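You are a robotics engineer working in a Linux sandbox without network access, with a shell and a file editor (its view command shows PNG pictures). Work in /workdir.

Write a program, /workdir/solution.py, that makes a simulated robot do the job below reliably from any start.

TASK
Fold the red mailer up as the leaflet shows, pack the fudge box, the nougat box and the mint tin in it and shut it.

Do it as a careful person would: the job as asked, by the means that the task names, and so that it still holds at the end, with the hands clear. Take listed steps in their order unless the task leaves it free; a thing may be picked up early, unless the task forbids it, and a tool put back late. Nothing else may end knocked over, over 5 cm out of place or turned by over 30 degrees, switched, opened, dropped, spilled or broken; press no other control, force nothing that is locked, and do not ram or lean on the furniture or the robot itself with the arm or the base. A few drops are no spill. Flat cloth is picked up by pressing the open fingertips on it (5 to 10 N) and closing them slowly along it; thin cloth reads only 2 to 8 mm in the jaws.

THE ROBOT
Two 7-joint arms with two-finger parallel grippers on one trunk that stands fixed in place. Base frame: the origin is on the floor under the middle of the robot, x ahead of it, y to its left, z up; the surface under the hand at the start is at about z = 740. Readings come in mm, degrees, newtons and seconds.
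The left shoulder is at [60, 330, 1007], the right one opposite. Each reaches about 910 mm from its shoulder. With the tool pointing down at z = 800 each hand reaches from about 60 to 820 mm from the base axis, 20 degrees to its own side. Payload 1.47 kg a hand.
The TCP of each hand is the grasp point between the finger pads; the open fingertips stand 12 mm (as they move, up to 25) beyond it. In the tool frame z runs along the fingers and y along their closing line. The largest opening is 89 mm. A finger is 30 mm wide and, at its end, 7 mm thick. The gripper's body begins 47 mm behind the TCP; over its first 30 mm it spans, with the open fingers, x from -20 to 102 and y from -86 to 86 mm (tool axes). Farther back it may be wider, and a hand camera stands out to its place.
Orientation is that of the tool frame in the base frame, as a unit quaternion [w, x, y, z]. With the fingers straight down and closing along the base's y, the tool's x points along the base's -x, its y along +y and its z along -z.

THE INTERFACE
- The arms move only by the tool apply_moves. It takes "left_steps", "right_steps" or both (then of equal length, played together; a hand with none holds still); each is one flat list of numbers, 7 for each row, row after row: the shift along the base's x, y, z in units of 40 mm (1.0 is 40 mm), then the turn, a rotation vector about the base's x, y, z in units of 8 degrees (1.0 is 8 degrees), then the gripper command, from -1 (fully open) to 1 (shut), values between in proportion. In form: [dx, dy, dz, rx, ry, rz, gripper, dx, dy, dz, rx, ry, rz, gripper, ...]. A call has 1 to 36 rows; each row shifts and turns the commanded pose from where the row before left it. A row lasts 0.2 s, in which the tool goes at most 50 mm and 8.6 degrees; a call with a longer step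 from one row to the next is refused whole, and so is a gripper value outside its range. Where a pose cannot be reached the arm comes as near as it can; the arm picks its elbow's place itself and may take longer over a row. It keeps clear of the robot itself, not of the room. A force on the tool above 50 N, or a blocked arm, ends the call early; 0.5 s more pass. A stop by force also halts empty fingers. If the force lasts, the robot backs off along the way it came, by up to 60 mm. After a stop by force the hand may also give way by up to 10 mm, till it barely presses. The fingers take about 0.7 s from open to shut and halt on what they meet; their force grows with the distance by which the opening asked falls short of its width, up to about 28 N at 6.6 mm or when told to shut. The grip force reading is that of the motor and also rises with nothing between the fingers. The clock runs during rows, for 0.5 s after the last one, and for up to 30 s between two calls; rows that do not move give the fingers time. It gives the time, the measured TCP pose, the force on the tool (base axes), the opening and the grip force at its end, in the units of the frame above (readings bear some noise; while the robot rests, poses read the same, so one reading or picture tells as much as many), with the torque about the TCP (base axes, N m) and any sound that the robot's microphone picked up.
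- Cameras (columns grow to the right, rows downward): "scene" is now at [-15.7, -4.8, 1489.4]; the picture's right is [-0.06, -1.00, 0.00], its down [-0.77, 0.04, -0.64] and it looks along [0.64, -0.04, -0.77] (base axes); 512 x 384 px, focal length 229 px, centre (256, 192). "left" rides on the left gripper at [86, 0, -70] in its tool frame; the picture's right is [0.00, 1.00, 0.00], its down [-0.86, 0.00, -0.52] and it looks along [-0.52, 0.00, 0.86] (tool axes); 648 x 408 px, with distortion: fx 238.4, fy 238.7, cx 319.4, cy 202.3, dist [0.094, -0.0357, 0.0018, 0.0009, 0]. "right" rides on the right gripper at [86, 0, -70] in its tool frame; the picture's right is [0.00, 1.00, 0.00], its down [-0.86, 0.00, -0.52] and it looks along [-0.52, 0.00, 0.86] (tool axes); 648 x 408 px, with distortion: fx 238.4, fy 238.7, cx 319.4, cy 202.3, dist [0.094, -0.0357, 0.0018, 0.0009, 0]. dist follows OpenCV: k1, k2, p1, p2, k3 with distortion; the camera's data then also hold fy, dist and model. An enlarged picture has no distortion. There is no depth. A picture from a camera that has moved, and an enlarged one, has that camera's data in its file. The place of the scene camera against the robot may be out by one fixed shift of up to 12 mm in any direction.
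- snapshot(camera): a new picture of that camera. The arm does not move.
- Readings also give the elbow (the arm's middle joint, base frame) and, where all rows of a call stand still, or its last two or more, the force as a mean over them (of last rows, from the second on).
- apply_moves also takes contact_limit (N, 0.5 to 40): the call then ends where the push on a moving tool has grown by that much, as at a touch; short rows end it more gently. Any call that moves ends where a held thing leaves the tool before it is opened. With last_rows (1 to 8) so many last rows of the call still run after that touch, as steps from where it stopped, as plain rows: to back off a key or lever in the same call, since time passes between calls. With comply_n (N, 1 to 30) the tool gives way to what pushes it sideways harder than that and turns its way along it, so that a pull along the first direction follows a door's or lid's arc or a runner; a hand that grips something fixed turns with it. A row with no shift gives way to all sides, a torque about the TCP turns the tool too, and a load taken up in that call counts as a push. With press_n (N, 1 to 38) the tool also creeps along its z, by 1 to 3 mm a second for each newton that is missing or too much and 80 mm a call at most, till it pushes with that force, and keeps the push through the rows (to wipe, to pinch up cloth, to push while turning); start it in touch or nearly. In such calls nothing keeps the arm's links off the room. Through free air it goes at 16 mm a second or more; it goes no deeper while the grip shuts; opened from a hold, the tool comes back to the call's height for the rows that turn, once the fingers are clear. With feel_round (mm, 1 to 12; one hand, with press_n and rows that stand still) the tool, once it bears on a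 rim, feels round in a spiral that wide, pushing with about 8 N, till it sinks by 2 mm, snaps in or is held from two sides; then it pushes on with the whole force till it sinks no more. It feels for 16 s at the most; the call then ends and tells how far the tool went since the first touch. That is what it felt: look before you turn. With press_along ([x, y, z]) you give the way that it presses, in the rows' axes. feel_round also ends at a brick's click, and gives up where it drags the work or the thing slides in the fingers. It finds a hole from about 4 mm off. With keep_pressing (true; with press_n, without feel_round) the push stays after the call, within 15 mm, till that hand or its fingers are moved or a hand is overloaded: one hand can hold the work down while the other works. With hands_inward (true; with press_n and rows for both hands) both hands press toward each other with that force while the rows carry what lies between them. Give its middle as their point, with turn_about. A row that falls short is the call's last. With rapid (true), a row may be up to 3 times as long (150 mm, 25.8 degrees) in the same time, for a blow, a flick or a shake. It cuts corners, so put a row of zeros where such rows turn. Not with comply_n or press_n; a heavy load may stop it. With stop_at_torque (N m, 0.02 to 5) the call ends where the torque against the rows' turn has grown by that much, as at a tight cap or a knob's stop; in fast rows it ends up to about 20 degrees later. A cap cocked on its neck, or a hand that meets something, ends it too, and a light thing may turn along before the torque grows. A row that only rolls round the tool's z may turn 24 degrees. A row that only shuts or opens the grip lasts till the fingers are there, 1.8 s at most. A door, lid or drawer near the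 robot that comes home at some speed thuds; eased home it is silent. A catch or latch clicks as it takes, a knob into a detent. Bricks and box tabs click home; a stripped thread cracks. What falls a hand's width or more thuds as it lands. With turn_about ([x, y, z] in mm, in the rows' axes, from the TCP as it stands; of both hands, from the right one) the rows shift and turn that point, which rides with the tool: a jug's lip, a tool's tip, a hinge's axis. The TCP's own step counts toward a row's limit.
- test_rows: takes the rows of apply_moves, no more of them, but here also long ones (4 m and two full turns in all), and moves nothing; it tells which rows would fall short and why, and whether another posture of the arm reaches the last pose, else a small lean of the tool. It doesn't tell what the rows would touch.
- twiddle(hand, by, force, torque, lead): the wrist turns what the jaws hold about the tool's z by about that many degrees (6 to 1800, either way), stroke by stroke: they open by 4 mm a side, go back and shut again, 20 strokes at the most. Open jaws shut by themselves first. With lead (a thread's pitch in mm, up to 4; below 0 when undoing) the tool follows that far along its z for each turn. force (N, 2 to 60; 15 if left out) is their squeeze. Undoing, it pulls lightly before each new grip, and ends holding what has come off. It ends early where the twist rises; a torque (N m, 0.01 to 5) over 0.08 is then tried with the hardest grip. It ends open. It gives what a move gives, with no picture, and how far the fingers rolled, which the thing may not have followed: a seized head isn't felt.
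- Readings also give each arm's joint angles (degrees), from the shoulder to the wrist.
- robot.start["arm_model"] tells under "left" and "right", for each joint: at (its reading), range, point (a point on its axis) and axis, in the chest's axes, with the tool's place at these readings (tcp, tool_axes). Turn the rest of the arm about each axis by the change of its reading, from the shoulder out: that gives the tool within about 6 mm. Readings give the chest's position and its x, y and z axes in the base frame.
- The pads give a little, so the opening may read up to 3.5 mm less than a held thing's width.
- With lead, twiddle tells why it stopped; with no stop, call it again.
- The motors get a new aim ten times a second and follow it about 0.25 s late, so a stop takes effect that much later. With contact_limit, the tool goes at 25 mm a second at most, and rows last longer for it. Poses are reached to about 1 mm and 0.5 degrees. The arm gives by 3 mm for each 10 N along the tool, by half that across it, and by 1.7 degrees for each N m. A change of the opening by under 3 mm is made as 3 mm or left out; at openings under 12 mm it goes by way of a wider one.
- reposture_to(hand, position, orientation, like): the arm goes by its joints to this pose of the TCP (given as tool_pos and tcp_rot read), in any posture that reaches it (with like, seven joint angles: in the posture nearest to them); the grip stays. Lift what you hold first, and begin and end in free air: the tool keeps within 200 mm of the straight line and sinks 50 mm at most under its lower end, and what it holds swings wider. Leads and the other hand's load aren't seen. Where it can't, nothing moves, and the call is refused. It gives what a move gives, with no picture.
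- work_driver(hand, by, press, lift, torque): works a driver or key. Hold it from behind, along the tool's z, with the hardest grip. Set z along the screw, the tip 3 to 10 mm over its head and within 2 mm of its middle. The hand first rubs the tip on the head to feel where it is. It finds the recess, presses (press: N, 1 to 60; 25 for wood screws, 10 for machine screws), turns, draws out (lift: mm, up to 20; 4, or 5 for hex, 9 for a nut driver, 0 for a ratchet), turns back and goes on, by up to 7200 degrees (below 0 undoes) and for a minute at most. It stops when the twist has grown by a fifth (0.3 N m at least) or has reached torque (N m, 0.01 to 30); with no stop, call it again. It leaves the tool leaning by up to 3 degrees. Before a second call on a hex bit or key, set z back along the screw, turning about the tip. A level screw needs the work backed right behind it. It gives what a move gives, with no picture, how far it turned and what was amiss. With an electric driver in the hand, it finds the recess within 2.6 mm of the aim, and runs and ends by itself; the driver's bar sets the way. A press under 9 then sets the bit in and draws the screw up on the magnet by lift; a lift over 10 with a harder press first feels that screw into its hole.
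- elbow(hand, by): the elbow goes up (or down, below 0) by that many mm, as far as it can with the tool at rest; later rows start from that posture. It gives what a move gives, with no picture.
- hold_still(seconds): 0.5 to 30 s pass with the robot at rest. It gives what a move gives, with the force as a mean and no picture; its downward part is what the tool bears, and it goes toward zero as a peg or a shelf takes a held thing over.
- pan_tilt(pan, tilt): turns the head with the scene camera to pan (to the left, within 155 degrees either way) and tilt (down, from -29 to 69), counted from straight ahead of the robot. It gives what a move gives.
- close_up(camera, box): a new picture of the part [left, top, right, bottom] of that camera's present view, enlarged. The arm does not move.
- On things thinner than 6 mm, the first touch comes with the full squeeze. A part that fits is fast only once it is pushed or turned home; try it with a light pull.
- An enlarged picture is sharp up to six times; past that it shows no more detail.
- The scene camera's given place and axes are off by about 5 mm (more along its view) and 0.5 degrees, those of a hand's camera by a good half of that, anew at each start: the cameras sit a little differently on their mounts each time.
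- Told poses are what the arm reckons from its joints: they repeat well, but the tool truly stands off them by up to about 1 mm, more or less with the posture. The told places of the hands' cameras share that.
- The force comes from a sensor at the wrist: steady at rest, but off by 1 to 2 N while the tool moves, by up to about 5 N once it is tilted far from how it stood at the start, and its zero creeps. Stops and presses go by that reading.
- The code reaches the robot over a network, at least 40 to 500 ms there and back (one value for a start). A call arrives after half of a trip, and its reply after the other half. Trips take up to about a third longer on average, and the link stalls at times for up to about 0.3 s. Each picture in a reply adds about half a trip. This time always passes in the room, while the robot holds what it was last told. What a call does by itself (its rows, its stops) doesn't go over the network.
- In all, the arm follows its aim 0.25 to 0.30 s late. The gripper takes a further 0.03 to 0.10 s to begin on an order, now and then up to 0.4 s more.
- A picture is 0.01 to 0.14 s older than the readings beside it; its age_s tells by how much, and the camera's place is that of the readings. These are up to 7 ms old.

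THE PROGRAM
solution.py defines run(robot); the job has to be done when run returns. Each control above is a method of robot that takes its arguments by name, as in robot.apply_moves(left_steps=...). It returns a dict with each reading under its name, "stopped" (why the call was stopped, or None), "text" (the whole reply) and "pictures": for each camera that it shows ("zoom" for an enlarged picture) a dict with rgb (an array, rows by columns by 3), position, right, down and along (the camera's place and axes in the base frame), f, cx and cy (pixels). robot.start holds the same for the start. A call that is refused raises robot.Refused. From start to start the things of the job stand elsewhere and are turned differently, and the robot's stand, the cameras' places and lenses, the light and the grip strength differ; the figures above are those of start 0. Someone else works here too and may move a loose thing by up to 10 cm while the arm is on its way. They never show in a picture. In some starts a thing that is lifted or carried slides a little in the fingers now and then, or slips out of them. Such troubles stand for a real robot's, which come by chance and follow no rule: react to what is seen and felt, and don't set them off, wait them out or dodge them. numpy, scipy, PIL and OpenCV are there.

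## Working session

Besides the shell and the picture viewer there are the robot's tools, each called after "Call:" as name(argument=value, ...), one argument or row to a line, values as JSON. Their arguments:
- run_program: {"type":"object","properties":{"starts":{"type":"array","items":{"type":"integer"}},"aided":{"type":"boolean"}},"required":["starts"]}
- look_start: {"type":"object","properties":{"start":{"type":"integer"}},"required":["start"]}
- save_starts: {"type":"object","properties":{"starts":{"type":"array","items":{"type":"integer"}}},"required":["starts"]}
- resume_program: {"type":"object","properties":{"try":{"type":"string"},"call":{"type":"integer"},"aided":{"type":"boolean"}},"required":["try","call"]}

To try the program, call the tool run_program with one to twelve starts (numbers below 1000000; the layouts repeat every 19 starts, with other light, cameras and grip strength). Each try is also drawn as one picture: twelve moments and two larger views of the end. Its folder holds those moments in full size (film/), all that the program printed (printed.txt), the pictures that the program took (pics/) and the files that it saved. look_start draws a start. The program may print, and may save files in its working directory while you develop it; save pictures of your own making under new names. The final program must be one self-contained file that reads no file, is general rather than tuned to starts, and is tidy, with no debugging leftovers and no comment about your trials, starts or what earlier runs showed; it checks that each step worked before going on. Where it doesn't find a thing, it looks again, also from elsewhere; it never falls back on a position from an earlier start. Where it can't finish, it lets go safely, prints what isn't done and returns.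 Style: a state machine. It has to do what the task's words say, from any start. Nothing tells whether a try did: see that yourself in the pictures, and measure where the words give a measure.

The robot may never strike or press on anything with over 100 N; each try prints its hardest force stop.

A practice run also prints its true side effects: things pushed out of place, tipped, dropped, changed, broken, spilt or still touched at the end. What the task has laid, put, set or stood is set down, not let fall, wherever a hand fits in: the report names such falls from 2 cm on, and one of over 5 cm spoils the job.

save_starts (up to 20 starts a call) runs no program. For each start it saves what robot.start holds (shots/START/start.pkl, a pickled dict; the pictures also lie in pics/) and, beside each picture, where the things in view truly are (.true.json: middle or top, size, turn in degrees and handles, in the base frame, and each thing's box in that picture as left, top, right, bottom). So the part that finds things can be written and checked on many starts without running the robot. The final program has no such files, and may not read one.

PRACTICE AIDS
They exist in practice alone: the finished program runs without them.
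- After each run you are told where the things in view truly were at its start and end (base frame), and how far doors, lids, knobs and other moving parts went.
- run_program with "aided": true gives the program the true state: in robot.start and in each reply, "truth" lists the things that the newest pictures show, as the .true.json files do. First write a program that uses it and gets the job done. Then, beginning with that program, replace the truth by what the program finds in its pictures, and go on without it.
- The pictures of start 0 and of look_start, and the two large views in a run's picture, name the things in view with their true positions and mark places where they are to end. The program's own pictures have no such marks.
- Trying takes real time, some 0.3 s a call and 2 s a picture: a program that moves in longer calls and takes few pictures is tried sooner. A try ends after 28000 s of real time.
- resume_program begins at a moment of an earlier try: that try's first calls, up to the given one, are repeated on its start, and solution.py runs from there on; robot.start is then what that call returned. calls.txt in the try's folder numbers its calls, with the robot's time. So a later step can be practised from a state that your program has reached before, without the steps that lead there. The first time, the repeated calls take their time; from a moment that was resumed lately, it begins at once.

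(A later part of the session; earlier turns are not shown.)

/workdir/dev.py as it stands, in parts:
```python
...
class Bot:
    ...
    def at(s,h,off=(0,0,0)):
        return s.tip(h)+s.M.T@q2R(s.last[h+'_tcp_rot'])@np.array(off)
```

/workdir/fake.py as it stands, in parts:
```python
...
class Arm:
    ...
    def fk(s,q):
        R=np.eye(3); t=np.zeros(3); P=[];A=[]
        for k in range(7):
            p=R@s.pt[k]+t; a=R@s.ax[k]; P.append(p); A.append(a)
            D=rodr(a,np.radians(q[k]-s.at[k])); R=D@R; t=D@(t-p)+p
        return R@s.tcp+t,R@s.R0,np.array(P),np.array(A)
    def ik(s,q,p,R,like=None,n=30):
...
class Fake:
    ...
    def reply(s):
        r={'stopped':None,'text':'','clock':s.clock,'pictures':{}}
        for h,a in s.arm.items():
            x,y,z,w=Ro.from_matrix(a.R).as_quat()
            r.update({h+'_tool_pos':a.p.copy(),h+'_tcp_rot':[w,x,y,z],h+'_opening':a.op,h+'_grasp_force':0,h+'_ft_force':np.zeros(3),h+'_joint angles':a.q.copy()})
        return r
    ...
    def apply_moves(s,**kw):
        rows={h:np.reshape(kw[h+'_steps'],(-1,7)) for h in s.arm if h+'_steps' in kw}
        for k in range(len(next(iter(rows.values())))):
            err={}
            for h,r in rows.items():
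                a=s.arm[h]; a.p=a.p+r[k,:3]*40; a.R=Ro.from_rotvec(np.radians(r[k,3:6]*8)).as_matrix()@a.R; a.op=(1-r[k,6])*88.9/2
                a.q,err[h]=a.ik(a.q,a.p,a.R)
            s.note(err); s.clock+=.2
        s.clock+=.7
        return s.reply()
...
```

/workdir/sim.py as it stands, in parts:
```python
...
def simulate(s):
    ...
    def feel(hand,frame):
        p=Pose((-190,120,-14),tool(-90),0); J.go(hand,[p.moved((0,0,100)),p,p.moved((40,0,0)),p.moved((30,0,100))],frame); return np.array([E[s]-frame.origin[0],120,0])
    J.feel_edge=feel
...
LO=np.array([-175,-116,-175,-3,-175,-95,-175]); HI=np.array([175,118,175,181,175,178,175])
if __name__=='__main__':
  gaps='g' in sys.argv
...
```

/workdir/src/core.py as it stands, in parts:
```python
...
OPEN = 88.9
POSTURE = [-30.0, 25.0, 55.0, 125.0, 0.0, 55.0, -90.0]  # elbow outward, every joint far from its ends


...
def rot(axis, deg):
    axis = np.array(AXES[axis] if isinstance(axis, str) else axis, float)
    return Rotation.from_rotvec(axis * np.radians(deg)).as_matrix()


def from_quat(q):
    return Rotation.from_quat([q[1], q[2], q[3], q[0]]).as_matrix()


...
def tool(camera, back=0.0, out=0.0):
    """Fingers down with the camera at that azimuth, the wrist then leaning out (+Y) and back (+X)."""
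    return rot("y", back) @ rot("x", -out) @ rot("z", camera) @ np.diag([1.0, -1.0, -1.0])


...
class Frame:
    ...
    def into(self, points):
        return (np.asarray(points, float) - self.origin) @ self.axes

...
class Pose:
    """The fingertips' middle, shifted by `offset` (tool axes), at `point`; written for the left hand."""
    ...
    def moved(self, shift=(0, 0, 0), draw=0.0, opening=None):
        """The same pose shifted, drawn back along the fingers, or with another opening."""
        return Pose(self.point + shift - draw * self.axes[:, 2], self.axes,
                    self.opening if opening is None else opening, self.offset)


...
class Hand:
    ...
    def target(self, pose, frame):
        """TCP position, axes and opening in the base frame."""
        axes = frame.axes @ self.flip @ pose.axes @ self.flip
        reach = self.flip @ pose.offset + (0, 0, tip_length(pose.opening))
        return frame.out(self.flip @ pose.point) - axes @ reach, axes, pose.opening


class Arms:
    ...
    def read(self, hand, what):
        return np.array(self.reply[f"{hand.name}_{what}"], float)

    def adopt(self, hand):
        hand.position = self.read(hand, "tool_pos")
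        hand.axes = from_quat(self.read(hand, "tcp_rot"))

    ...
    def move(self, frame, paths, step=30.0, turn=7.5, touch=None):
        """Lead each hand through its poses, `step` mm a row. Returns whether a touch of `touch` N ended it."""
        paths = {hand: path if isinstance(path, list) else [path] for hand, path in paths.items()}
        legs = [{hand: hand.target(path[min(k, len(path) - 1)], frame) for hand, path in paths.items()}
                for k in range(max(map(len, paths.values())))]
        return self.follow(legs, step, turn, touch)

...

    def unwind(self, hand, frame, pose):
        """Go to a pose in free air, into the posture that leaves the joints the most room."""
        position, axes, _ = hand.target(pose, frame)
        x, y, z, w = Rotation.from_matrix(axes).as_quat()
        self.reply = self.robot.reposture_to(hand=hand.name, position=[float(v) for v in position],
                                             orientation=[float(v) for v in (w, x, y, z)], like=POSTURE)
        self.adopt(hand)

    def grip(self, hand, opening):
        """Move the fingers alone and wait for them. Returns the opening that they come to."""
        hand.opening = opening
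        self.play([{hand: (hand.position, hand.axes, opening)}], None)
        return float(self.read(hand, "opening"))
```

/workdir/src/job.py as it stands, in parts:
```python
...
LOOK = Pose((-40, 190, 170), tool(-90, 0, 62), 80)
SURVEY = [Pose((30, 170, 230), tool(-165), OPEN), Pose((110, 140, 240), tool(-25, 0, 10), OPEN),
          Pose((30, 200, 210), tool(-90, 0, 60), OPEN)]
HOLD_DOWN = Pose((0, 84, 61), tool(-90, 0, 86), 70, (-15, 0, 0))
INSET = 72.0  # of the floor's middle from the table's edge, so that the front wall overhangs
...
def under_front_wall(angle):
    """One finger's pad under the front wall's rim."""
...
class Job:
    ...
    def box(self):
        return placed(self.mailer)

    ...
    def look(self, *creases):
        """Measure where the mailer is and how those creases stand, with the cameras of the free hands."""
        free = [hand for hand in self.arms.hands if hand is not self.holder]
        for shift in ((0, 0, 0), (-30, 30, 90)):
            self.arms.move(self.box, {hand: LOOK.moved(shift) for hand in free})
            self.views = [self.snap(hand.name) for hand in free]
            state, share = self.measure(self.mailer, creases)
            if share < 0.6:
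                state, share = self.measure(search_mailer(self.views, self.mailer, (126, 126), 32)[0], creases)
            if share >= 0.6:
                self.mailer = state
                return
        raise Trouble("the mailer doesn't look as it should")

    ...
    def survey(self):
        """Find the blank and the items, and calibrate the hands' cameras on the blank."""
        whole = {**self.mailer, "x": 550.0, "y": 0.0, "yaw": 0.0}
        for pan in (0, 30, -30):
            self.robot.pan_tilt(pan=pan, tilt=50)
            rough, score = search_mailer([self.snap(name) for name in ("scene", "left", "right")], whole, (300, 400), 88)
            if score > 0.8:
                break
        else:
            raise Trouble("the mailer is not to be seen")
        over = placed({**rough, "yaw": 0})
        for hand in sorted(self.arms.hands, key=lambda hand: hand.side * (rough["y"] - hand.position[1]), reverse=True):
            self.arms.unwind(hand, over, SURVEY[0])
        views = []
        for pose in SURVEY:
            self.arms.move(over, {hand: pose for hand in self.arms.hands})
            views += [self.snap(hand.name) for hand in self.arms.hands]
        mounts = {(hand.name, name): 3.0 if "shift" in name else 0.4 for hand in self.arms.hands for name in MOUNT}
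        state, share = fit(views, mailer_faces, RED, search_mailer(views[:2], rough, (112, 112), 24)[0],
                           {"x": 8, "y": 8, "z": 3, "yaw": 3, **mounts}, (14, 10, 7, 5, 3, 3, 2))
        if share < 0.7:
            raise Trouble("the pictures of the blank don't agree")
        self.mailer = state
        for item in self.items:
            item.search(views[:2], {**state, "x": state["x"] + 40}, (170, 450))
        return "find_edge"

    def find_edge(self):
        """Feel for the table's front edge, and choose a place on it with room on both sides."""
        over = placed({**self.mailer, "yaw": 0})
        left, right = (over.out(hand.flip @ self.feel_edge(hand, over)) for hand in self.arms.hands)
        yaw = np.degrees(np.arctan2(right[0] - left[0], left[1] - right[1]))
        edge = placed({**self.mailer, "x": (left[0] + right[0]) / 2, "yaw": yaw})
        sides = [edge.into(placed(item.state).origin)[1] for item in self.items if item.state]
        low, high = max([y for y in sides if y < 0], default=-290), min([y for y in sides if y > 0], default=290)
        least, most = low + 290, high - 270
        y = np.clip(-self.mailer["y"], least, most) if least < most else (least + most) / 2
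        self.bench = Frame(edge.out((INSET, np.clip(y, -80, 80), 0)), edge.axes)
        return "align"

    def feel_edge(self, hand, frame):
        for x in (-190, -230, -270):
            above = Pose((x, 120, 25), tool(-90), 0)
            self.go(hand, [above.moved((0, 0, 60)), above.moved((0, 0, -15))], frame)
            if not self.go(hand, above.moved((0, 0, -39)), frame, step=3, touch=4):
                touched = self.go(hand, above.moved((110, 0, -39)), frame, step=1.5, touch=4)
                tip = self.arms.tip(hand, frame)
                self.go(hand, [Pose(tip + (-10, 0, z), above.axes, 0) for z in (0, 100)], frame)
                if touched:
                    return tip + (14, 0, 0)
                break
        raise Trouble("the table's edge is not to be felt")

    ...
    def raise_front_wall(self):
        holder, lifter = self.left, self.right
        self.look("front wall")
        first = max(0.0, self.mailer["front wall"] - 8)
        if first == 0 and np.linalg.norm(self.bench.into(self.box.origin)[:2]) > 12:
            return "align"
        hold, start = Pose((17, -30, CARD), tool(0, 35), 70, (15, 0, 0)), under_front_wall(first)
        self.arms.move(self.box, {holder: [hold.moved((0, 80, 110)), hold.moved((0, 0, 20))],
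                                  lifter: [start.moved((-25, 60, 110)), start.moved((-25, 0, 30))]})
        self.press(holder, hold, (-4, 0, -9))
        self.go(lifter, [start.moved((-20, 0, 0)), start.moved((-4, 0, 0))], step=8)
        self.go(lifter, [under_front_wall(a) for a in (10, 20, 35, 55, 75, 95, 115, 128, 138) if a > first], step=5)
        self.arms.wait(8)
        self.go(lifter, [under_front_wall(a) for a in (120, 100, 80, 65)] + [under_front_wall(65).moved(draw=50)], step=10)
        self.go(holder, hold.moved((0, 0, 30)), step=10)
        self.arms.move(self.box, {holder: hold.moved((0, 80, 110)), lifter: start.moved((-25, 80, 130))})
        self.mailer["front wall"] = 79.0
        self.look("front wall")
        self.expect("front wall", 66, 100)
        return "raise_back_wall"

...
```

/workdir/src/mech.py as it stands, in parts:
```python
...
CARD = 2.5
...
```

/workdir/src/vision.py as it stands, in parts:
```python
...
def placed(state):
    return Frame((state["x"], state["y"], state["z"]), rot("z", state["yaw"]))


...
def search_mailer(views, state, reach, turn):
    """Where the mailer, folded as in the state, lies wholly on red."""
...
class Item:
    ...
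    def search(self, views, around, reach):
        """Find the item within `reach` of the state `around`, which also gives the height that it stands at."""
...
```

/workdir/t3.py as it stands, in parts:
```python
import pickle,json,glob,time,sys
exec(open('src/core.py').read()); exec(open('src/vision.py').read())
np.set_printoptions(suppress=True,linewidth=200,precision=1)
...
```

```bash
cd /workdir && cat > post.py <<'E'
"""Posture study: record each hand's poses, cut at LOOK visits, play them from a family of postures (batch pinv)."""
import sys,pickle
exec(open('sim.py').read().split("if __name__")[0])
class Rec(Fake):
    def apply_moves(s,**kw):
        rows={h:np.reshape(kw[h+'_steps'],(-1,7)) for h in s.arm if h+'_steps' in kw}
        for k in range(len(next(iter(rows.values())))):
            for h,r in rows.items():
                a=s.arm[h]; a.p=a.p+r[k,:3]*40; a.R=Ro.from_rotvec(np.radians(r[k,3:6]*8)).as_matrix()@a.R; a.op=(1-r[k,6])*88.9/2
                s.path[h].append((s.tag,a.p.copy(),a.R.copy()))
        return s.reply()
    def reposture_to(s,hand,position,orientation,like):
        a=s.arm[hand]; w,x,y,z=orientation; a.p=np.array(position); a.R=Ro.from_quat([x,y,z,w]).as_matrix()
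        s.path[hand].append((s.tag,a.p.copy(),a.R.copy())); return s.reply()
def record(start):
    global Fake
    Rec.path={'left':[],'right':[]}; F0=Fake; Fake=Rec
    try: F,J=simulate(start)
    finally: Fake=F0
    return F,J
def bfk(a,Q):
    n=len(Q); R=np.tile(np.eye(3),(n,1,1)); t=np.zeros((n,3)); P=[];A=[]
    for k in range(7):
        p=R@a.pt[k]+t; ax=R@a.ax[k]; P.append(p); A.append(ax)
        D=Ro.from_rotvec(ax*np.radians(Q[:,k:k+1]-a.at[k])).as_matrix(); R=D@R; t=np.einsum('nij,nj->ni',D,t-p)+p
    return R@a.tcp+t,R@a.R0,np.stack(P,1),np.stack(A,1)
def bik(a,Q,p,R,n=4,like=None,damp=1e-5):
    for it in range(n):
        cp,cR,P,A=bfk(a,Q); e=np.hstack([(p-cp)/1000,Ro.from_matrix(R@cR.transpose(0,2,1)).as_rotvec()*.3])
        e*=np.minimum(1,.08/(np.linalg.norm(e,axis=1,keepdims=True)+1e-12))
        Jm=np.concatenate([np.cross(A,cp[:,None]-P)/1000,A*.3],2).transpose(0,2,1)
        Pi=Jm.transpose(0,2,1)@np.linalg.inv(Jm@Jm.transpose(0,2,1)+damp*np.eye(6))
        d=np.degrees(np.einsum('nij,nj->ni',Pi,e))
        if like is not None and it<n-8: d+=np.einsum('nij,nj->ni',np.eye(7)-Pi@Jm,np.clip((like-Q)*.3,-8,8))
        Q=Q+np.clip(d,-25,25)
    cp,cR,P,A=bfk(a,Q)
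    return Q,np.linalg.norm(p-cp,axis=1),P
def swivel(P):
    s,e,w=P[:,0],P[:,3],P[:,4]; u=w-s; u/=np.linalg.norm(u,axis=1)[:,None]
    up=np.array([0,0,1.])-u*u[:,2:]; up/=np.linalg.norm(up,axis=1)[:,None]; side=np.cross(up,u)*np.sign(s[:,1:2])
    return np.degrees(np.arctan2(((e-s)*side).sum(1),((e-s)*up).sum(1)))
def family(a,p,R,targets,seed=POSTURE):
    """postures at the pose with these swivel angles (+ = outward)"""
    Q,_,P=bik(a,np.array([seed],float),p,R,60,np.array(seed,float)); Q=np.tile(Q,(len(targets),1))
    for it in range(70):
        cp,cR,P,A=bfk(a,Q); Jm=np.concatenate([np.cross(A,cp[:,None]-P)/1000,A*.3],2).transpose(0,2,1)
        N=np.linalg.svd(Jm)[2][:,-1]; s0=swivel(P); ds=(swivel(bfk(a,Q+N*.1)[2])-s0)/.1
        Q=Q+N*np.clip((targets-s0)/ds,-6,6)[:,None]; Q=bik(a,Q,p,R,1)[0]
    return Q
def segments(F,J,h):
    hand=J.left if h=='left' else J.right; segs=[]; 
    for tag,p,R in F.path[h]:
        Rl=hand.flip@R@hand.flip
        islook=abs((Rl[:,2]@[0,0,1])-LOOK.axes[2,2])<1e-3 and abs(p[2]-hand.target(LOOK,J.bench)[0][2])<.5
        if segs: segs[-1].append((tag,p,R))
        if islook or not segs: segs.append([(tag,p,R)])
    return [s for s in segs if len(s)>4]
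if __name__=='__main__':
    T=np.array([-30,-15,0,15,30,45,60,75.])
    print('swivel',T)
    for s in map(int,sys.argv[1:]):
        F,J=record(s); print('START',s,J.bench.origin[:2].round())
        for h in('left','right'):
            a=F.arm[h]
            for seg in segments(F,J,h):
                Q=family(a,seg[0][1],seg[0][2],T); M=np.full((len(T),7),999.); Er=np.zeros(len(T))
                for tag,p,R in seg[1:]:
                    Q,e,P=bik(a,Q,p,R,3); M=np.minimum(M,np.minimum(Q-LO,HI-Q)); Er=np.maximum(Er,e)
                print(f'  {h[0]} {seg[len(seg)//2][0]:17s}{len(seg):4d}',' '.join(f"{m.min():4.0f}q{m.argmin()+1}{'E' if e>2 else ' '}" for m,e in zip(M,Er)),flush=True)
E
(python3 post.py 4 1 6 > /tmp/a.txt &  python3 post.py 10 12 5 > /tmp/b.txt; wait); cat /tmp/a.txt /tmp/b.txt
```

```text
swivel [-30. -15.   0.  15.  30.  45.  60.  75.]
START 4 [447.   1.]
  l survey             60   12q7    22q4    22q4    28q4    29q4    22q4    22q4    21q2 
  l align              43   28q7    32q7    34q7    33q7    33q7    33q7    30q4    29q4 
  l raise_front_wall   54   27q7    31q7    34q4    32q4    31q4    30q4    28q4   -12q1 
  l raise_back_wall   108   23q7    25q4E   23q7    23q7E   23q1    20q4    18q4    19q4 
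  l fold_left_ears     84   20q7    22q7E   12q7    22q7    25q4    23q4    22q4    24q4 
  l fold_right_side    36   25q7    26q4    24q4    21q4    20q4    19q4E   18q4    19q4 
  l fold_left_side    117  -70q7   -68q7   -60q7   -37q7E  -18q7     0q7    18q7    29q7 
  l pack              113  -26q7   -15q7    17q7    26q7    18q7    14q7E    3q1    12q1 
  l fold_lid_parts     92   17q7    16q7E   15q7    24q7E   29q7    32q4    25q2    13q2 
  l shut_lid           78   27q7    31q7    33q4    31q4    30q4    28q4    19q3     7q1 
  r survey             60    6q7    -6q3    14q4    22q4    22q4    14q4     2q3E   20q4 
  r raise_front_wall   93    6q2    12q2    11q4     7q4     7q4     6q4     6q4     7q4 
  r raise_back_wall   112   23q4    23q4    10q7    16q7    18q7    18q4    -1q1     8q1 
  r fold_left_ears     30   26q4    26q4    24q4    21q4    20q4    19q4    18q4    19q4 
  r fold_right_ears    84   20q7    22q7    13q7    22q7    25q4    23q4    22q4    24q4 
  r right_back_wall    42   21q7    21q7E   22q7    33q4    34q4    32q4    31q4    27q2 
  r fold_right_side   117  -69q7   -68q7E  -60q7   -37q7E  -18q7     0q7    18q7    30q7 
  r fold_left_side     33   26q7    29q7    33q4    32q4    31q4    27q1E   28q4    28q4 
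  r pack              114  -21q7   -11q7    32q7    34q4    34q4    32q4    31q4     4q1 
  r pack              110  -34q7   -25q7    -4q7    -4q7    -5q1     0q1     4q1    15q1 
  r fold_lid_parts    164   10q7    10q7E    9q7    10q7    -3q1    -2q1     0q1     4q1 
  r shut_lid           43   10q7    10q7E    9q7    20q7    26q7    32q4    26q2    14q2 
START 1 [337.  22.]
  l survey             60   -3q7     1q4    -3q4    -5q4E   -5q4    -4q4    -3q4    -1q4 
  l align              52   16q4     9q4    13q4    15q4     9q4     9q4    10q4E   10q4 
  l raise_front_wall   54   17q4    16q4    11q4    13q4    11q4    10q4     9q4     9q4 
  l raise_back_wall   108    4q4E    4q4     4q4     4q4     4q4    -0q4    -3q4    -3q4 
  l fold_left_ears     84    9q4   -11q7     4q7     7q7   -23q7     3q4     2q4     3q4 
  l fold_right_side    36    4q4     4q4     4q4     1q4    -1q4E   -2q4    -3q4    -2q4 
  l fold_left_side    118  -72q7   -69q7   -68q7   -66q7   -33q7    -9q7    11q7    14q4 
  l pack              111  -21q7    -4q7    12q7    12q4    12q4    13q4    13q4    13q4E
  l fold_lid_parts     93   12q7E    6q7     5q7     4q7    13q7E   14q4    13q4    13q4 
  l shut_lid           78   16q4    15q4    13q4    11q4    10q4     9q4     8q4     9q4 
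  r survey             60   12q4    12q4    12q4     9q1     2q1     5q4     8q4    11q4 
  r raise_front_wall   93   -9q2    -2q4    -4q4    -6q4    -7q4    -8q4    -9q4    -8q4 
  r raise_back_wall   112    6q4     7q4     6q4    -5q7   -11q7     0q4    -1q4    -0q4 
  r fold_left_ears     30    7q4     7q4   -49q7     5q4     3q4     1q4    -0q4     1q4 
  r fold_right_ears    84    8q4   -13q7     3q7     7q4     5q4E    2q4     1q4     2q4 
  r right_back_wall    42   17q7    12q7    11q7    12q7    12q4E   11q4     9q4    10q4 
  r fold_right_side   117  -69q7   -67q7   -66q7   -65q7   -32q7    -9q7     9q4    11q4 
  r fold_left_side     33   14q4    14q4    13q4    11q4    10q4     8q4     7q4     7q4 
  r pack              104   -8q7    10q7    15q4    14q4    13q4    11q4    10q4     9q4 
  r pack              105  -19q7    -4q7E    7q7    11q4    11q4    10q4     9q7   -11q1 
  r fold_lid_parts    165    4q7E   -2q7    -2q7    -2q7    -2q7E   11q4     9q4    10q2E
  r shut_lid           43    2q7    -2q7    -2q7    -1q7     3q7    11q4     9q4    10q4 
START 6 [340. 101.]
  l survey             60   -7q7    -2q4    -6q4    -8q4    -8q4    -7q4    -6q4    -4q4 
  l align              48    2q3    11q4    13q4    15q4    16q4    13q4    15q4    13q4 
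  l raise_front_wall   54    9q7    17q7    17q4E   17q4    17q4    16q4    16q4    16q4 
  l raise_back_wall   108    2q4     2q4     6q4     4q4     2q4     1q4    -0q4     1q4 
  l fold_left_ears     84    2q7    11q7     7q7     8q7     8q4     6q4     6q4     8q4 
  l fold_right_side    36   -0q7     1q4     0q4    -3q4    -4q4    -5q4    -5q4    -5q4 
  l fold_left_side    117  -75q7   -70q7   -71q7   -75q7   -29q7    -9q7     5q7    12q7 
  l pack              105  -41q7   -30q7    -5q7     8q4     9q4    10q4    11q4    12q4 
  l fold_lid_parts     93    1q7E   15q7     7q7     2q7    25q4    24q4    23q4    23q2 
  l shut_lid           78   10q7    18q4    14q4    12q4    11q4    11q4    11q4    11q4 
  r survey             60    2q4     3q4    11q4   -14q1   -11q1    -1q4   -36q1    10q1 
  r raise_front_wall   93 -107q3  -111q3  -118q3  -120q3  -121q3  -122q3  -125q3   -39q3 
  r raise_back_wall   112 -106q3  -123q3  -119q3   -34q3    -4q3     7q4     4q4     6q4 
  r fold_left_ears     30 -101q3  -107q3   -79q3   -20q3    -2q3     8q4     5q4     7q4 
  r fold_right_ears    84 -131q3E  -66q3   -25q3     9q3    10q4     6q4     3q4     6q4 
  r right_back_wall    42  -84q3   -43q3   -11q3    13q4     8q7     9q4     7q4     8q4 
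  r fold_right_side   117 -110q3   -88q3   -64q7   -64q7   -28q7    -6q7     8q4    10q4 
  r fold_left_side     33 -101q3  -118q3E  -43q3   -10q3    10q3    10q4     7q4     9q4 
  r pack              108 -114q3  -133q3E  -61q3   -32q3   -18q3    -6q3     9q4     7q4 
  r pack              103 -123q3  -125q3E  -42q3   -10q3     2q3    11q4     7q4     8q4 
  r fold_lid_parts    165 -103q3   -80q3   -34q3    -3q3     5q7E    9q4    -5q7     7q4 
  r shut_lid           43  -77q3   -38q3    -7q3     3q7    -6q7     9q4     7q4     8q4 
swivel [-30. -15.   0.  15.  30.  45.  60.  75.]
START 10 [492. 104.]
  l survey             60  -10q7    -1q7     9q7    19q7E   22q4    22q4E   26q4    19q2 
  l align              52   21q7    24q7    34q7    28q7    26q7     8q1     9q1    17q1 
  l raise_front_wall   54   23q7    26q7    33q7    44q4    40q3    40q7    42q4    42q4 
  l raise_back_wall   108   20q7    22q7    24q7    31q7    30q4    29q4    28q4    24q2 
  l fold_left_ears     84   14q7    19q7    20q7    31q7    35q4    34q4    34q4    35q4 
  l fold_right_side    36   22q7    25q7    28q7    24q7    25q7    24q4    24q4    25q4 
  l fold_left_side    117  -73q7   -70q7   -59q7   -38q7   -17q7    -3q7     8q7    16q7 
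  l pack              109  -99q7   -91q7   -66q7   -42q7   -31q7   -24q7   -19q7   -16q7 
  l fold_lid_parts     92   17q7    17q7    21q7    34q7    41q7    41q2    30q2    19q2 
  l shut_lid           78   24q7    34q7    32q7    39q4    36q7    39q4    38q4    39q4 
  r survey             60    9q4E  -76q4E  -76q4E    6q4E   19q4E   27q4E  -77q4E    6q4E
  r raise_front_wall   93   25q1    24q1    25q4  -136q3  -137q3  -120q3E  -42q3    15q3 
  r raise_back_wall   112   36q7    37q7    19q7    38q7    37q4    34q4    32q4    34q4 
  r fold_left_ears     30   36q7    37q7    39q7    38q7    37q7    35q4    33q4    35q4 
  r fold_right_ears    84   33q7    32q7    17q7    18q7    30q2    33q4    32q4    34q4 
  r right_back_wall    42   31q7    31q7    29q7    40q7    41q4    39q4    36q2    23q2 
  r fold_right_side   117  -58q7   -57q7   -52q7   -27q7   -12q7     6q7    29q7    35q2 
  r fold_left_side     33   36q7    37q7    39q7    40q4    40q4    38q4    37q4    38q4 
  r pack              107   -6q7     9q7    39q7    37q4    37q4    37q4    37q4    37q4 
  r pack              105  -20q7   -11q7    16q7    38q4    38q4    37q4    37q4    38q4 
  r fold_lid_parts    164  -93q4   -93q4    14q7    28q4    28q4    25q2    15q2    -1q2 
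  r shut_lid           43   21q7    20q7    14q7    19q7    24q7    32q2    19q2     7q2 
START 12 [ 500. -120.]
  l survey             60   24q7E   31q7E   39q4E   40q7E   34q4E   33q4E   32q2E   19q2 
  l align              48   38q7    38q7    40q7    41q7    41q7    41q7    38q4    27q2 
  l raise_front_wall   54    5q4E    4q4E    9q4E  -93q4E  -93q4E    5q4E    4q4E  -93q4E
  l raise_back_wall   108   34q7    32q7    27q7    23q7    31q7    34q2    28q2    19q2 
  l fold_left_ears     84   34q7    33q7    17q7    16q7    29q2    36q4    34q4    35q2 
  l fold_right_side    36   38q7    38q7    40q7    41q4    41q4    38q4    36q4    37q4 
  l fold_left_side    117  -56q7   -56q7   -50q7   -24q7   -11q7     7q7    31q7    34q2 
  l pack              108   -9q7     6q7    35q7    40q4    40q4    39q4    39q4    39q4 
  l fold_lid_parts     92   29q7    27q7    20q7    22q7    27q7    32q2    19q2     7q2 
  l shut_lid           78   38q7    38q7    40q7    39q4    39q4    39q4    39q4    40q2 
  r survey             60   -7q7     2q7    12q7    22q7     0q1    23q4    26q4    26q2 
  r raise_front_wall   93    9q4     2q4     6q4     9q4  -127q3  -121q3  -114q3   -20q3 
  r raise_back_wall   112   21q7    17q7    17q7    17q7    17q7    18q4    16q4    18q4 
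  r fold_left_ears     30   23q7    25q7    28q7    24q7    24q7    26q4    25q4    27q4 
  r fold_right_ears    84   13q7    19q7    22q7    32q7    37q4    36q4    36q4    36q2 
  r right_back_wall    42   21q7    23q7    28q7    41q7    49q7    47q2    39q2    28q2 
  r fold_right_side   117  -73q7   -69q7   -58q7   -38q7   -18q7    -4q7     7q7    14q7 
  r fold_left_side     33   23q7    26q7    33q7    38q4    24q7    37q4    37q4    38q4 
  r pack              109  -33q7    19q7    17q7    10q7     6q7     5q7    38q7    41q4 
  r pack              108  -45q7   -20q7   -24q7   -33q7E   13q7    22q7    31q7    38q7 
  r fold_lid_parts    165   13q7    13q7    17q7    30q7    38q7    43q2    33q2    20q2 
  r shut_lid           43   13q7    13q7    17q7    31q7    39q7    42q2    31q2    19q2 
START 5 [550.   0.]
  l survey             60   13q7    21q7    29q7    38q7    43q4    43q4    33q2    17q2 
  l align              46   33q7    35q7    38q7    41q7    45q7    52q4    50q4    45q2 
  l raise_front_wall   54    3q4E  -82q4E  -82q4E    3q4E  -82q4E  -83q4E  -82q4E  -82q4E
  l raise_back_wall   108  -91q4E  -91q4E  -92q4E  -93q4E  -94q4E  -94q4E   21q2E  -94q4E
  l fold_left_ears     84   26q7    28q7    24q7    17q7    45q4    43q4    43q4    35q2 
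  l fold_right_side    36   33q7    35q7    39q7    42q4    33q7E   38q4    37q4    39q4 
  l fold_left_side    117  -62q7   -59q7   -51q7   -30q7   -13q7     3q7    17q7    26q7 
  l pack              105  -24q7     4q7    16q7    23q7    28q7    34q7    44q7    47q2 
  l fold_lid_parts     92   27q7    26q7    25q7    32q7    40q7    37q2    25q2    14q2 
  l shut_lid           78   33q7    34q7    39q7    49q7    50q4    49q4    49q4    40q2 
  r survey             60    5q7E   13q7    23q7    32q7    34q4E   35q4E   35q2    17q2 
  r raise_front_wall   93   30q4    22q4    22q4    29q4  -127q3  -125q3E  -35q3    12q3 
  r raise_back_wall   112   33q7    28q7    26q7    36q4    30q7    34q4    32q4    34q4 
  r fold_left_ears     30   33q7    35q7    39q7    42q4    33q7E   38q4    37q4    39q4 
  r fold_right_ears    84   26q7    28q7    26q7    21q7    45q4    43q4    43q4    34q2 
  r right_back_wall    42   31q7    31q7    33q7    44q7    51q2    44q2    36q2    25q2 
  r fold_right_side   117  -62q7   -59q7   -51q7   -30q7   -13q7     3q7    17q7    26q7 
  r fold_left_side     33   33q7    35q7    39q7    47q7    50q4    49q4    49q4    43q2 
  r pack              107  -17q7    18q7    31q7    39q7    42q7    45q7    49q7    47q2 
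  r pack              105  -32q7   -14q7    -3q7    14q7    26q7    34q7    44q7    44q2 
  r fold_lid_parts    164   22q7    21q7    21q7    30q7    38q7    37q2    27q2    15q2 
  r shut_lid           43   22q7    21q7    20q7    28q7    37q7    37q2    25q2    13q2 
```

```bash
cd /workdir
ls runs/034_start4 runs/034_start4/film; grep -rh -i "robot's body" runs/*/log.txt runs/*/printed.txt runs/*/calls.txt | head -5; python3 - <<'E'
from fake import *
a=Fake(0).arm['left']
for q4 in (181,178,175,170,165,160,20,5):
    q=a.q.copy(); q[3]=q4; P=a.fk(q)[2]; print(q4,np.linalg.norm(P[4]-P[0]).round())
E
```

```text
runs/034_start4:
calls.txt
film
film.png
log.txt
pics
printed.txt
q.txt
solution.py

runs/034_start4/film:
00_0s.png
01_23s.png
02_51s.png
03_73s.png
04_96s.png
05_125s.png
06_153s.png
07_202s.png
08_241s.png
09_305s.png
10_360s.png
11_435s.png
#17 left hand out of reach, approached as far as the arm can: row 2 (row 2: the arm would meet the robot's body; short by 3.0 mm and 3.0 degrees)
#34 right hand out of reach, approached as far as the arm can: row 14 (row 14: the arm would meet the robot's body; short by 15.0 mm and 2.0 degrees)
#33 right hand out of reach, approached as far as the arm can: row 12 (row 12: the arm would meet the robot's body; short by 13.0 mm and 2.0 degrees)
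181 134.0
178 149.0
175 165.0
170 191.0
165 217.0
160 242.0
20 649.0
5 641.0
```

View /workdir/runs/034_start4/film.png

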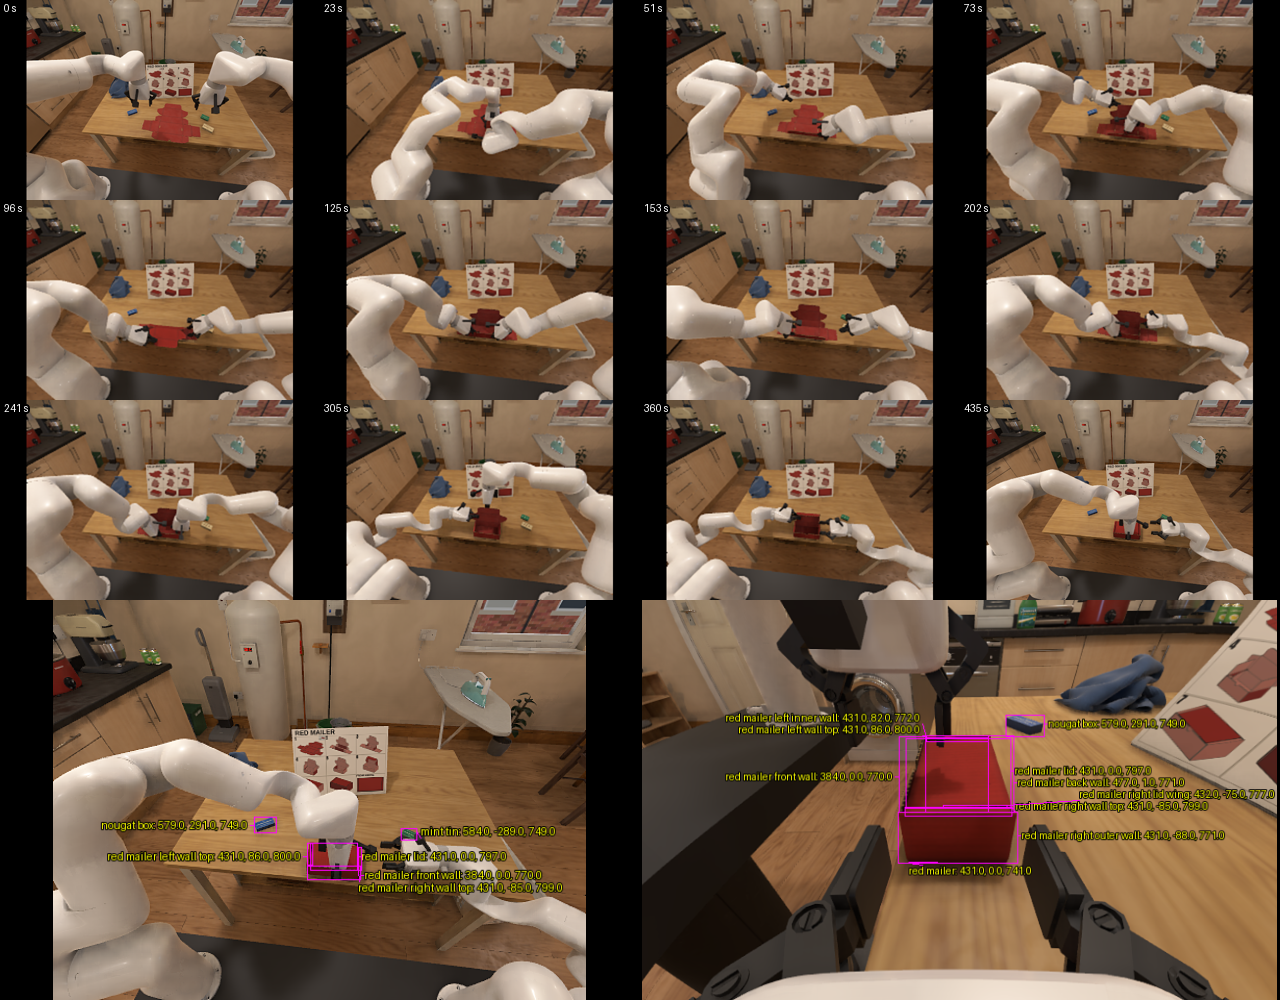

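```bash
cd /workdir && python3 - <<'E'
import sys; sys.argv=['x']
src=open('post.py').read().split("if __name__=='__main__':\n    T=")[0]; exec(src)
np.set_printoptions(suppress=True,linewidth=200,precision=0)
a=Fake(0).arm['left']; H=Hand('left',1)
for b in((335,-100),(335,0),(335,100),(450,-100),(450,0),(450,120),(550,-100),(550,0),(550,100)):
    p,R,_=H.target(LOOK,Frame((*b,740)))
    Q=family(a,p,R,np.array([45,60.])); P=bfk(a,Q)[2]
    out=[]
    for like in (POSTURE,[-90,60,90,135,0,60,-100]):
        like=np.array(like,float); q,e,PP=bik(a,like[None],p,R,80,like); out+=[q[0],swivel(PP)]
    print(b,Q[1],swivel(P),P[1,3],'|',*out)
E
```

```text
(335, -100) [-109.   64.  107.  176.    5.   22.  -87.] [45. 60.] [  22.  588. 1150.] | [-109.   66.  104.  176.   -2.   22.  -82.] [63.] [-109.   65.  106.  176.    3.   22.  -85.] [61.]
(335, 0) [ 44. -63. -72. 171.   4.  50. -98.] [45. 60.] [ -89.  542. 1153.] | [ -33.  -28.   14.  165.   61.   86. -144.] [-7.] [-135.   68.  105.  171.   -3.   50.  -93.] [65.]
(335, 100) [  36.  -60.  -78.  159.   -0.   68. -106.] [45. 60.] [-112.  518. 1161.] | [ -45.  -15.    5.  155.   44.   91. -151.] [-1.] [-143.   65.  100.  159.   -5.   68. -101.] [65.]
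(450, -100) [-86.  60.  94. 154.   5.  23. -89.] [45. 60.] [ 128.  578. 1157.] | [-86.  59.  94. 153.   7.  23. -91.] [59.] [-86.  59.  94. 153.   7.  23. -91.] [59.]
(450, 0) [ 76. -60. -86. 151.   4.  42. -96.] [45. 60.] [  49.  586. 1158.] | [ -46.   -5.   34.  145.   64.   78. -141.] [-3.] [-104.   60.   94.  151.    3.   42.  -96.] [60.]
(450, 120) [-114.   59.   90.  139.    0.   62. -103.] [45. 60.] [   5.  582. 1156.] | [ -65.    5.   35.  135.   48.   85. -144.] [3.] [-114.   60.   90.  139.   -1.   62. -102.] [61.]
(550, -100) [-70.  60.  84. 133.   4.  30. -89.] [45. 60.] [ 197.  554. 1147.] | [-69.  53.  83. 132.  18.  31. -99.] [53.] [-70.  59.  84. 133.   6.  30. -91.] [59.]
(550, 0) [-83.  60.  84. 130.   3.  44. -95.] [45. 60.] [ 141.  579. 1148.] | [ -82.   49.   81.  130.   19.   46. -106.] [49.] [-83.  60.  84. 130.   3.  44. -95.] [60.]
(550, 100) [ -91.   61.   82.  123.    1.   59. -100.] [45. 60.] [ 107.  590. 1144.] | [ -87.   46.   75.  122.   19.   61. -113.] [44.] [-91.  62.  82. 123.   0.  59. -99.] [61.]
```

```bash
cd /workdir && python3 - <<'E'
import re
c=open('src/core.py').read()
c=c.replace('''POSTURE = [-30.0, 25.0, 55.0, 125.0, 0.0, 55.0, -90.0]  # elbow outward, every joint far from its ends
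''','''POSTURE = [80.0, -60.0, -88.0, 148.0, 0.0, 45.0, -95.0]  # elbow outward, every joint far from its ends
''')
c=c.replace('''    def unwind(self, hand, frame, pose):
        """Go to a pose in free air, into the posture that leaves the joints the most room."""
        position, axes, _ = hand.target(pose, frame)
        x, y, z, w = Rotation.from_matrix(axes).as_quat()
        self.reply = self.robot.reposture_to(hand=hand.name, position=[float(v) for v in position],
                                             orientation=[float(v) for v in (w, x, y, z)], like=POSTURE)
        self.adopt(hand)
''','''    def unwind(self, hand, frame, pose):
        """Go to a pose in free air, into the posture that leaves the joints the most room."""
        position, axes, _ = hand.target(pose, frame)
        x, y, z, w = Rotation.from_matrix(axes).as_quat()
        self.reply = self.robot.reposture_to(hand=hand.name, position=[float(v) for v in position],
                                             orientation=[float(v) for v in (w, x, y, z)], like=POSTURE)
        self.adopt(hand)

    def twisted(self, hand):
        """Whether the elbow has wandered from where `unwind` puts it."""
        joints = self.read(hand, "joint angles")
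        return abs(joints[4]) > 20 or joints[1] > 0
''')
open('src/core.py','w').write(c)
j=open('src/job.py').read()
j=j.replace('''SURVEY = [Pose((30, 170, 230), tool(-165), OPEN), Pose((110, 140, 240), tool(-25, 0, 10), OPEN),
          Pose((30, 200, 210), tool(-90, 0, 60), OPEN)]''','''SURVEY = [Pose((30, 200, 210), tool(-90, 0, 60), OPEN), Pose((30, 170, 220), tool(-160), OPEN),
          Pose((80, 150, 220), tool(-25, 0, 10), OPEN)]''')
j=j.replace('''        for shift in ((0, 0, 0), (-30, 30, 90)):
            self.arms.move(self.box, {hand: LOOK.moved(shift) for hand in free})
''','''        over = Frame(self.box.origin, self.bench.axes)
        for pose in (LOOK, LOOK.moved((0, 20, 90))):
            self.arms.move(over, {hand: pose for hand in free})
            for hand in filter(self.arms.twisted, free):
                self.arms.unwind(hand, over, pose)
''')
j=j.replace('''        over = placed({**rough, "yaw": 0})
''','''        over = Frame((np.clip(rough["x"], 440, 530), np.clip(rough["y"], -100, 100), rough["z"]))
''')
j=j.replace("search_mailer(views[:2], rough","search_mailer(views[:4], rough").replace("item.search(views[:2], {**state","item.search(views[2:4], {**state")
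j=j.replace('''        over = placed({**self.mailer, "yaw": 0})
        left, right = (over''','''        over = placed({**self.mailer, "y": 0, "yaw": 0})
        left, right = (over''')
j=j.replace('''        edge = placed({**self.mailer, "x": (left[0] + right[0]) / 2, "yaw": yaw})
        sides = [edge.into(placed(item.state).origin)[1] for item in self.items if item.state]
        low, high = max([y for y in sides if y < 0], default=-290), min([y for y in sides if y > 0], default=290)
        least, most = low + 290, high - 270
        y = np.clip(-self.mailer["y"], least, most) if least < most else (least + most) / 2
        self.bench = Frame(edge.out((INSET, np.clip(y, -80, 80), 0)), edge.axes)
''','''        edge = Frame(((left[0] + right[0]) / 2, 0, self.mailer["z"]), rot("z", yaw))
        here, sides = self.mailer["y"], [item.state["y"] for item in self.items if item.state]
        least = max([y for y in sides if y < here], default=here - 290) + 285
        most = min([y for y in sides if y > here], default=here + 290) - 265
        self.bench = Frame(edge.out((INSET, np.clip(0, least, most) if least < most else (least + most) / 2, 0)), edge.axes)
''')
j=j.replace("above = Pose((x, 120, 25), tool(-90), 0)","above = Pose((x, 100, 25), tool(-90), 0)")
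j=j.replace('''        holder, lifter = self.left, self.right
        self.look("front wall")
''','''        holder, lifter = self.arms.hands[::1 if self.bench.origin[1] > 0 else -1]
        self.look("front wall")
''')
j=j.replace('''        hold, start = Pose((17, -30, CARD), tool(0, 35), 70, (15, 0, 0)), under_front_wall(first)
        self.arms.move(self.box, {holder: [hold.moved((0, 80, 110)), hold.moved((0, 0, 20))],
                                  lifter: [start.moved((-25, 60, 110)), start.moved((-25, 0, 30))]})
''','''        hold, start = Pose((17, -12, CARD), tool(-90, 25, 35), 0, (-15, -4, 0)), under_front_wall(first)
        self.arms.move(self.box, {holder: [hold.moved((0, 80, 110)), hold.moved((0, 0, 20))],
                                  lifter: [start.moved((-10, 10, 130)), start.moved((-20, 0, 30))]})
''')
j=j.replace("lifter: start.moved((-25, 80, 130))})","lifter: start.moved((-10, 10, 130))})")
open('src/job.py','w').write(j)
s=open('sim.py').read()
s=s.replace("p=Pose((-190,120,-14),tool(-90),0)","p=Pose((-190,100,-14),tool(-90),0)").replace("frame.origin[0],120,0]","frame.origin[0],100,0]")
open('sim.py','w').write(s)
f=open('fake.py').read()
f=f.replace("a.q,err[h]=a.ik(a.q,a.p,a.R)","q,err[h]=a.ik(a.q,a.p,a.R); a.q=q if err[h]<3 else a.q")
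open('fake.py','w').write(f)
E
(python3 sim.py 0 1 2 3 4 5 6 7 8 > /tmp/a.txt &  python3 sim.py 9 10 11 12 13 14 15 16 17 18 > /tmp/b.txt; wait); cat /tmp/a.txt /tmp/b.txt
```

```text
0 [497. -32.] 561s align l q1=175 | raise_back_wall r q1=171 | fold_right_side r q7=-171 | pack l q1=172 | fold_lid_parts r q1=175 | shut_lid l q1=175
1 [337.   0.] 569s find_edge r q1=175 | raise_front_wall l q4=181 r127 | raise_back_wall l q4=181 | raise_back_wall r q4=181 r126 | fold_left_ears l q4=180 | fold_left_ears r q4=181 r128 | fold_right_ears l q4=181 r128 | fold_right_ears r q4=180 | fold_left_side l q6=-90 | pack r q1=175
2 [540.   0.] 558s align l q1=175 | raise_back_wall r q1=175 | pack r q1=175 | fold_lid_parts r q1=175 ERR203 | shut_lid l q1=175
3 [484. -24.] 563s align l q1=175 | raise_back_wall r q1=172 | fold_right_side r q7=-171 | pack l q1=171 | pack r q1=170 | fold_lid_parts r q1=175 | shut_lid l q1=175
4 [447.   0.] 566s find_edge l q1=175 | align l q1=175 | align r q3=-173 | raise_back_wall r q1=175 | pack r q1=170 | fold_lid_parts r q1=174
5 [550.   0.] 559s align l q1=175 | raise_back_wall l q1=175 ERR11 | raise_back_wall r q1=175 | pack l q1=173 | pack r q1=175 | fold_lid_parts r q1=175 ERR288 | shut_lid l q1=175
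6 [340.  96.] 567s find_edge r q1=175 | align l q3=-175 | raise_front_wall r q4=179 | raise_back_wall l q4=181 r129 | raise_back_wall r q1=175 ERR77 | fold_left_ears r q1=175 | fold_right_ears l q4=181 r130 | fold_right_ears r q1=175 | fold_right_side r q1=175 | fold_lid_parts r q7=-175 ERR7
7 [460.  80.] 568s raise_back_wall r q1=175 | pack l q7=-175 ERR58 | pack r q1=175 | fold_lid_parts r q1=175 ERR431
8 [387. -14.] 558s find_edge l q1=173 | find_edge r q1=174 | align l q1=175 | align r q3=-175 | raise_front_wall l q4=178 | raise_back_wall r q4=176 | pack l q1=171 | pack r q1=175 | fold_lid_parts r q7=-170
9 [432. 109.] 571s survey r q1=169 | find_edge r q1=169 | raise_back_wall r q1=175 | fold_left_ears r q1=175 | fold_right_ears r q1=175 | fold_right_side r q1=175 | fold_left_side l q7=-170 | pack l q7=-175 ERR317 | pack r q1=175 | fold_lid_parts r q1=175 ERR708
10 [492.  99.] 565s survey r q1=169 | find_edge r q1=169 | raise_back_wall r q1=175 | fold_left_ears r q1=174 | fold_right_ears r q1=174 | fold_right_side r q1=173 | pack l q7=-175 ERR678 | pack r q1=175 ERR379 | fold_lid_parts r q1=175 ERR410
11 [334.  89.] 567s find_edge r q1=175 | align r q4=176 | raise_front_wall r q4=181 r129 | raise_back_wall l q4=181 r124 | raise_back_wall r q1=175 ERR75 | fold_left_ears l q4=177 | fold_left_ears r q1=175 | fold_right_ears l q4=181 r127 | fold_right_ears r q1=175 | right_back_wall r q4=175 | fold_right_side r q1=170 | fold_left_side l q2=-116 | fold_left_side r q4=175 | pack r q4=175 | fold_lid_parts r q1=175 ERR8 | shut_lid r q4=175
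12 [ 500. -120.] 562s survey l q1=169 | align l q1=175 ERR995 | raise_back_wall l q1=169 | fold_right_ears l q1=175 | fold_left_side l q1=175 | pack l q1=175 ERR155 | shut_lid l q1=175 ERR610
13 [450.  32.] 560s align l q1=175 | raise_back_wall r q1=175 | pack l q7=-175 ERR62 | pack r q1=175 | fold_lid_parts r q1=175
14 [387.   0.] 559s align l q1=175 | raise_front_wall l q4=179 | pack r q1=175
15 [484.  42.] 554s survey r q1=169 | find_edge r q1=169 | align l q1=173 | raise_back_wall r q1=175 | pack r q1=175 | fold_lid_parts r q1=175 ERR94
16 [392. -52.] 559s find_edge l q1=175 | align l q1=175 | raise_back_wall r q4=180 | fold_left_ears r q4=175 | pack r q7=-170
17 [340.   0.] 572s find_edge l q1=175 | align l q1=175 | raise_front_wall l q2=-116 r128 | raise_back_wall l q4=181 | raise_back_wall r q4=181 r123 | fold_left_ears l q4=179 | fold_left_ears r q4=181 r130 | fold_right_ears l q4=181 r130 | fold_right_ears r q4=179
18 [450.  25.] 560s raise_back_wall r q1=175 | pack r q1=175 | fold_lid_parts r q1=175
```

```bash
cd /workdir && sed -i 's/^POSTURE = \[80.0, -60.0, -88.0,/POSTURE = [-100.0, 60.0, 92.0,/; s/or joints\[1\] > 0/or joints[1] < 0/' src/core.py && (python3 sim.py 0 1 2 3 4 5 6 7 8 > /tmp/a.txt &  python3 sim.py 9 10 11 12 13 14 15 16 17 18 > /tmp/b.txt; wait); cat /tmp/a.txt /tmp/b.txt
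```

```text
0 [497. -32.] 549s raise_front_wall l q3=175 | fold_right_side r q7=-171
1 [337.   0.] 572s raise_front_wall l q4=181 r127 | raise_back_wall l q4=181 | raise_back_wall r q4=181 r126 | fold_left_ears l q4=180 | fold_left_ears r q4=181 r127 | fold_right_ears l q4=181 r128 | fold_right_ears r q4=180 | fold_left_side l q6=-90 | fold_lid_parts r q7=-175
2 [540.   0.] 549s raise_front_wall l q3=173
3 [484. -24.] 554s raise_front_wall l q3=175 | fold_right_side r q7=-171
4 [447.   0.] 563s raise_front_wall l q3=175
5 [550.   0.] 550s raise_front_wall l q3=175 | raise_back_wall l q4=-2 ERR206 | fold_left_ears l q4=-2 ERR197 | fold_right_ears l q4=-2 ERR209 | right_back_wall l q4=-2 | fold_right_side l q4=-2 ERR167 | fold_left_side l q4=-2 ERR216 | pack l q4=-2 ERR166 | fold_lid_parts l q4=-2 ERR165 | shut_lid l q4=-2 ERR171
6 [340.  96.] 573s raise_front_wall r q3=175 | raise_back_wall l q4=181 r129 | raise_back_wall r q4=177 | fold_left_ears r q4=176 | fold_right_ears l q4=181 r129 | fold_right_ears r q4=178 | fold_lid_parts r q7=-175
7 [460.  80.] 556s raise_front_wall r q3=175 | pack l q7=-175 ERR281
8 [387. -14.] 555s raise_front_wall l q3=175 | raise_back_wall r q4=176
9 [432. 109.] 565s raise_front_wall r q3=175 | fold_left_side l q7=-170 | pack l q7=-175 ERR383
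10 [492.  99.] 556s raise_front_wall r q3=175 | pack l q7=-175 ERR483
11 [334.  89.] 573s align r q4=176 | raise_front_wall r q3=175 r129 | raise_back_wall l q4=181 r124 | raise_back_wall r q4=178 | fold_left_ears l q4=177 | fold_left_ears r q4=178 | fold_right_ears l q4=181 r127 | fold_right_ears r q4=179 | right_back_wall r q4=175 | fold_right_side r q4=175 | fold_left_side l q2=118 | fold_left_side r q4=175 | pack r q4=175 | fold_lid_parts r q7=-175 | shut_lid r q4=175
12 [ 500. -120.] 553s 
13 [450.  32.] 566s raise_front_wall r q3=175 | pack l q7=-175 ERR65
14 [387.   0.] 559s raise_front_wall l q3=175 | fold_lid_parts r q7=-169
15 [484.  42.] 548s raise_front_wall r q3=175
16 [392. -52.] 562s raise_front_wall l q3=175 | raise_back_wall r q4=180 | fold_left_ears r q4=175 | pack r q7=-170
17 [340.   0.] 572s raise_front_wall l q2=118 r128 | raise_back_wall l q4=181 | raise_back_wall r q4=181 r123 | fold_left_ears l q4=179 | fold_left_ears r q4=181 r130 | fold_right_ears l q4=181 r130 | fold_right_ears r q4=179
18 [450.  25.] 566s raise_front_wall r q3=175
```

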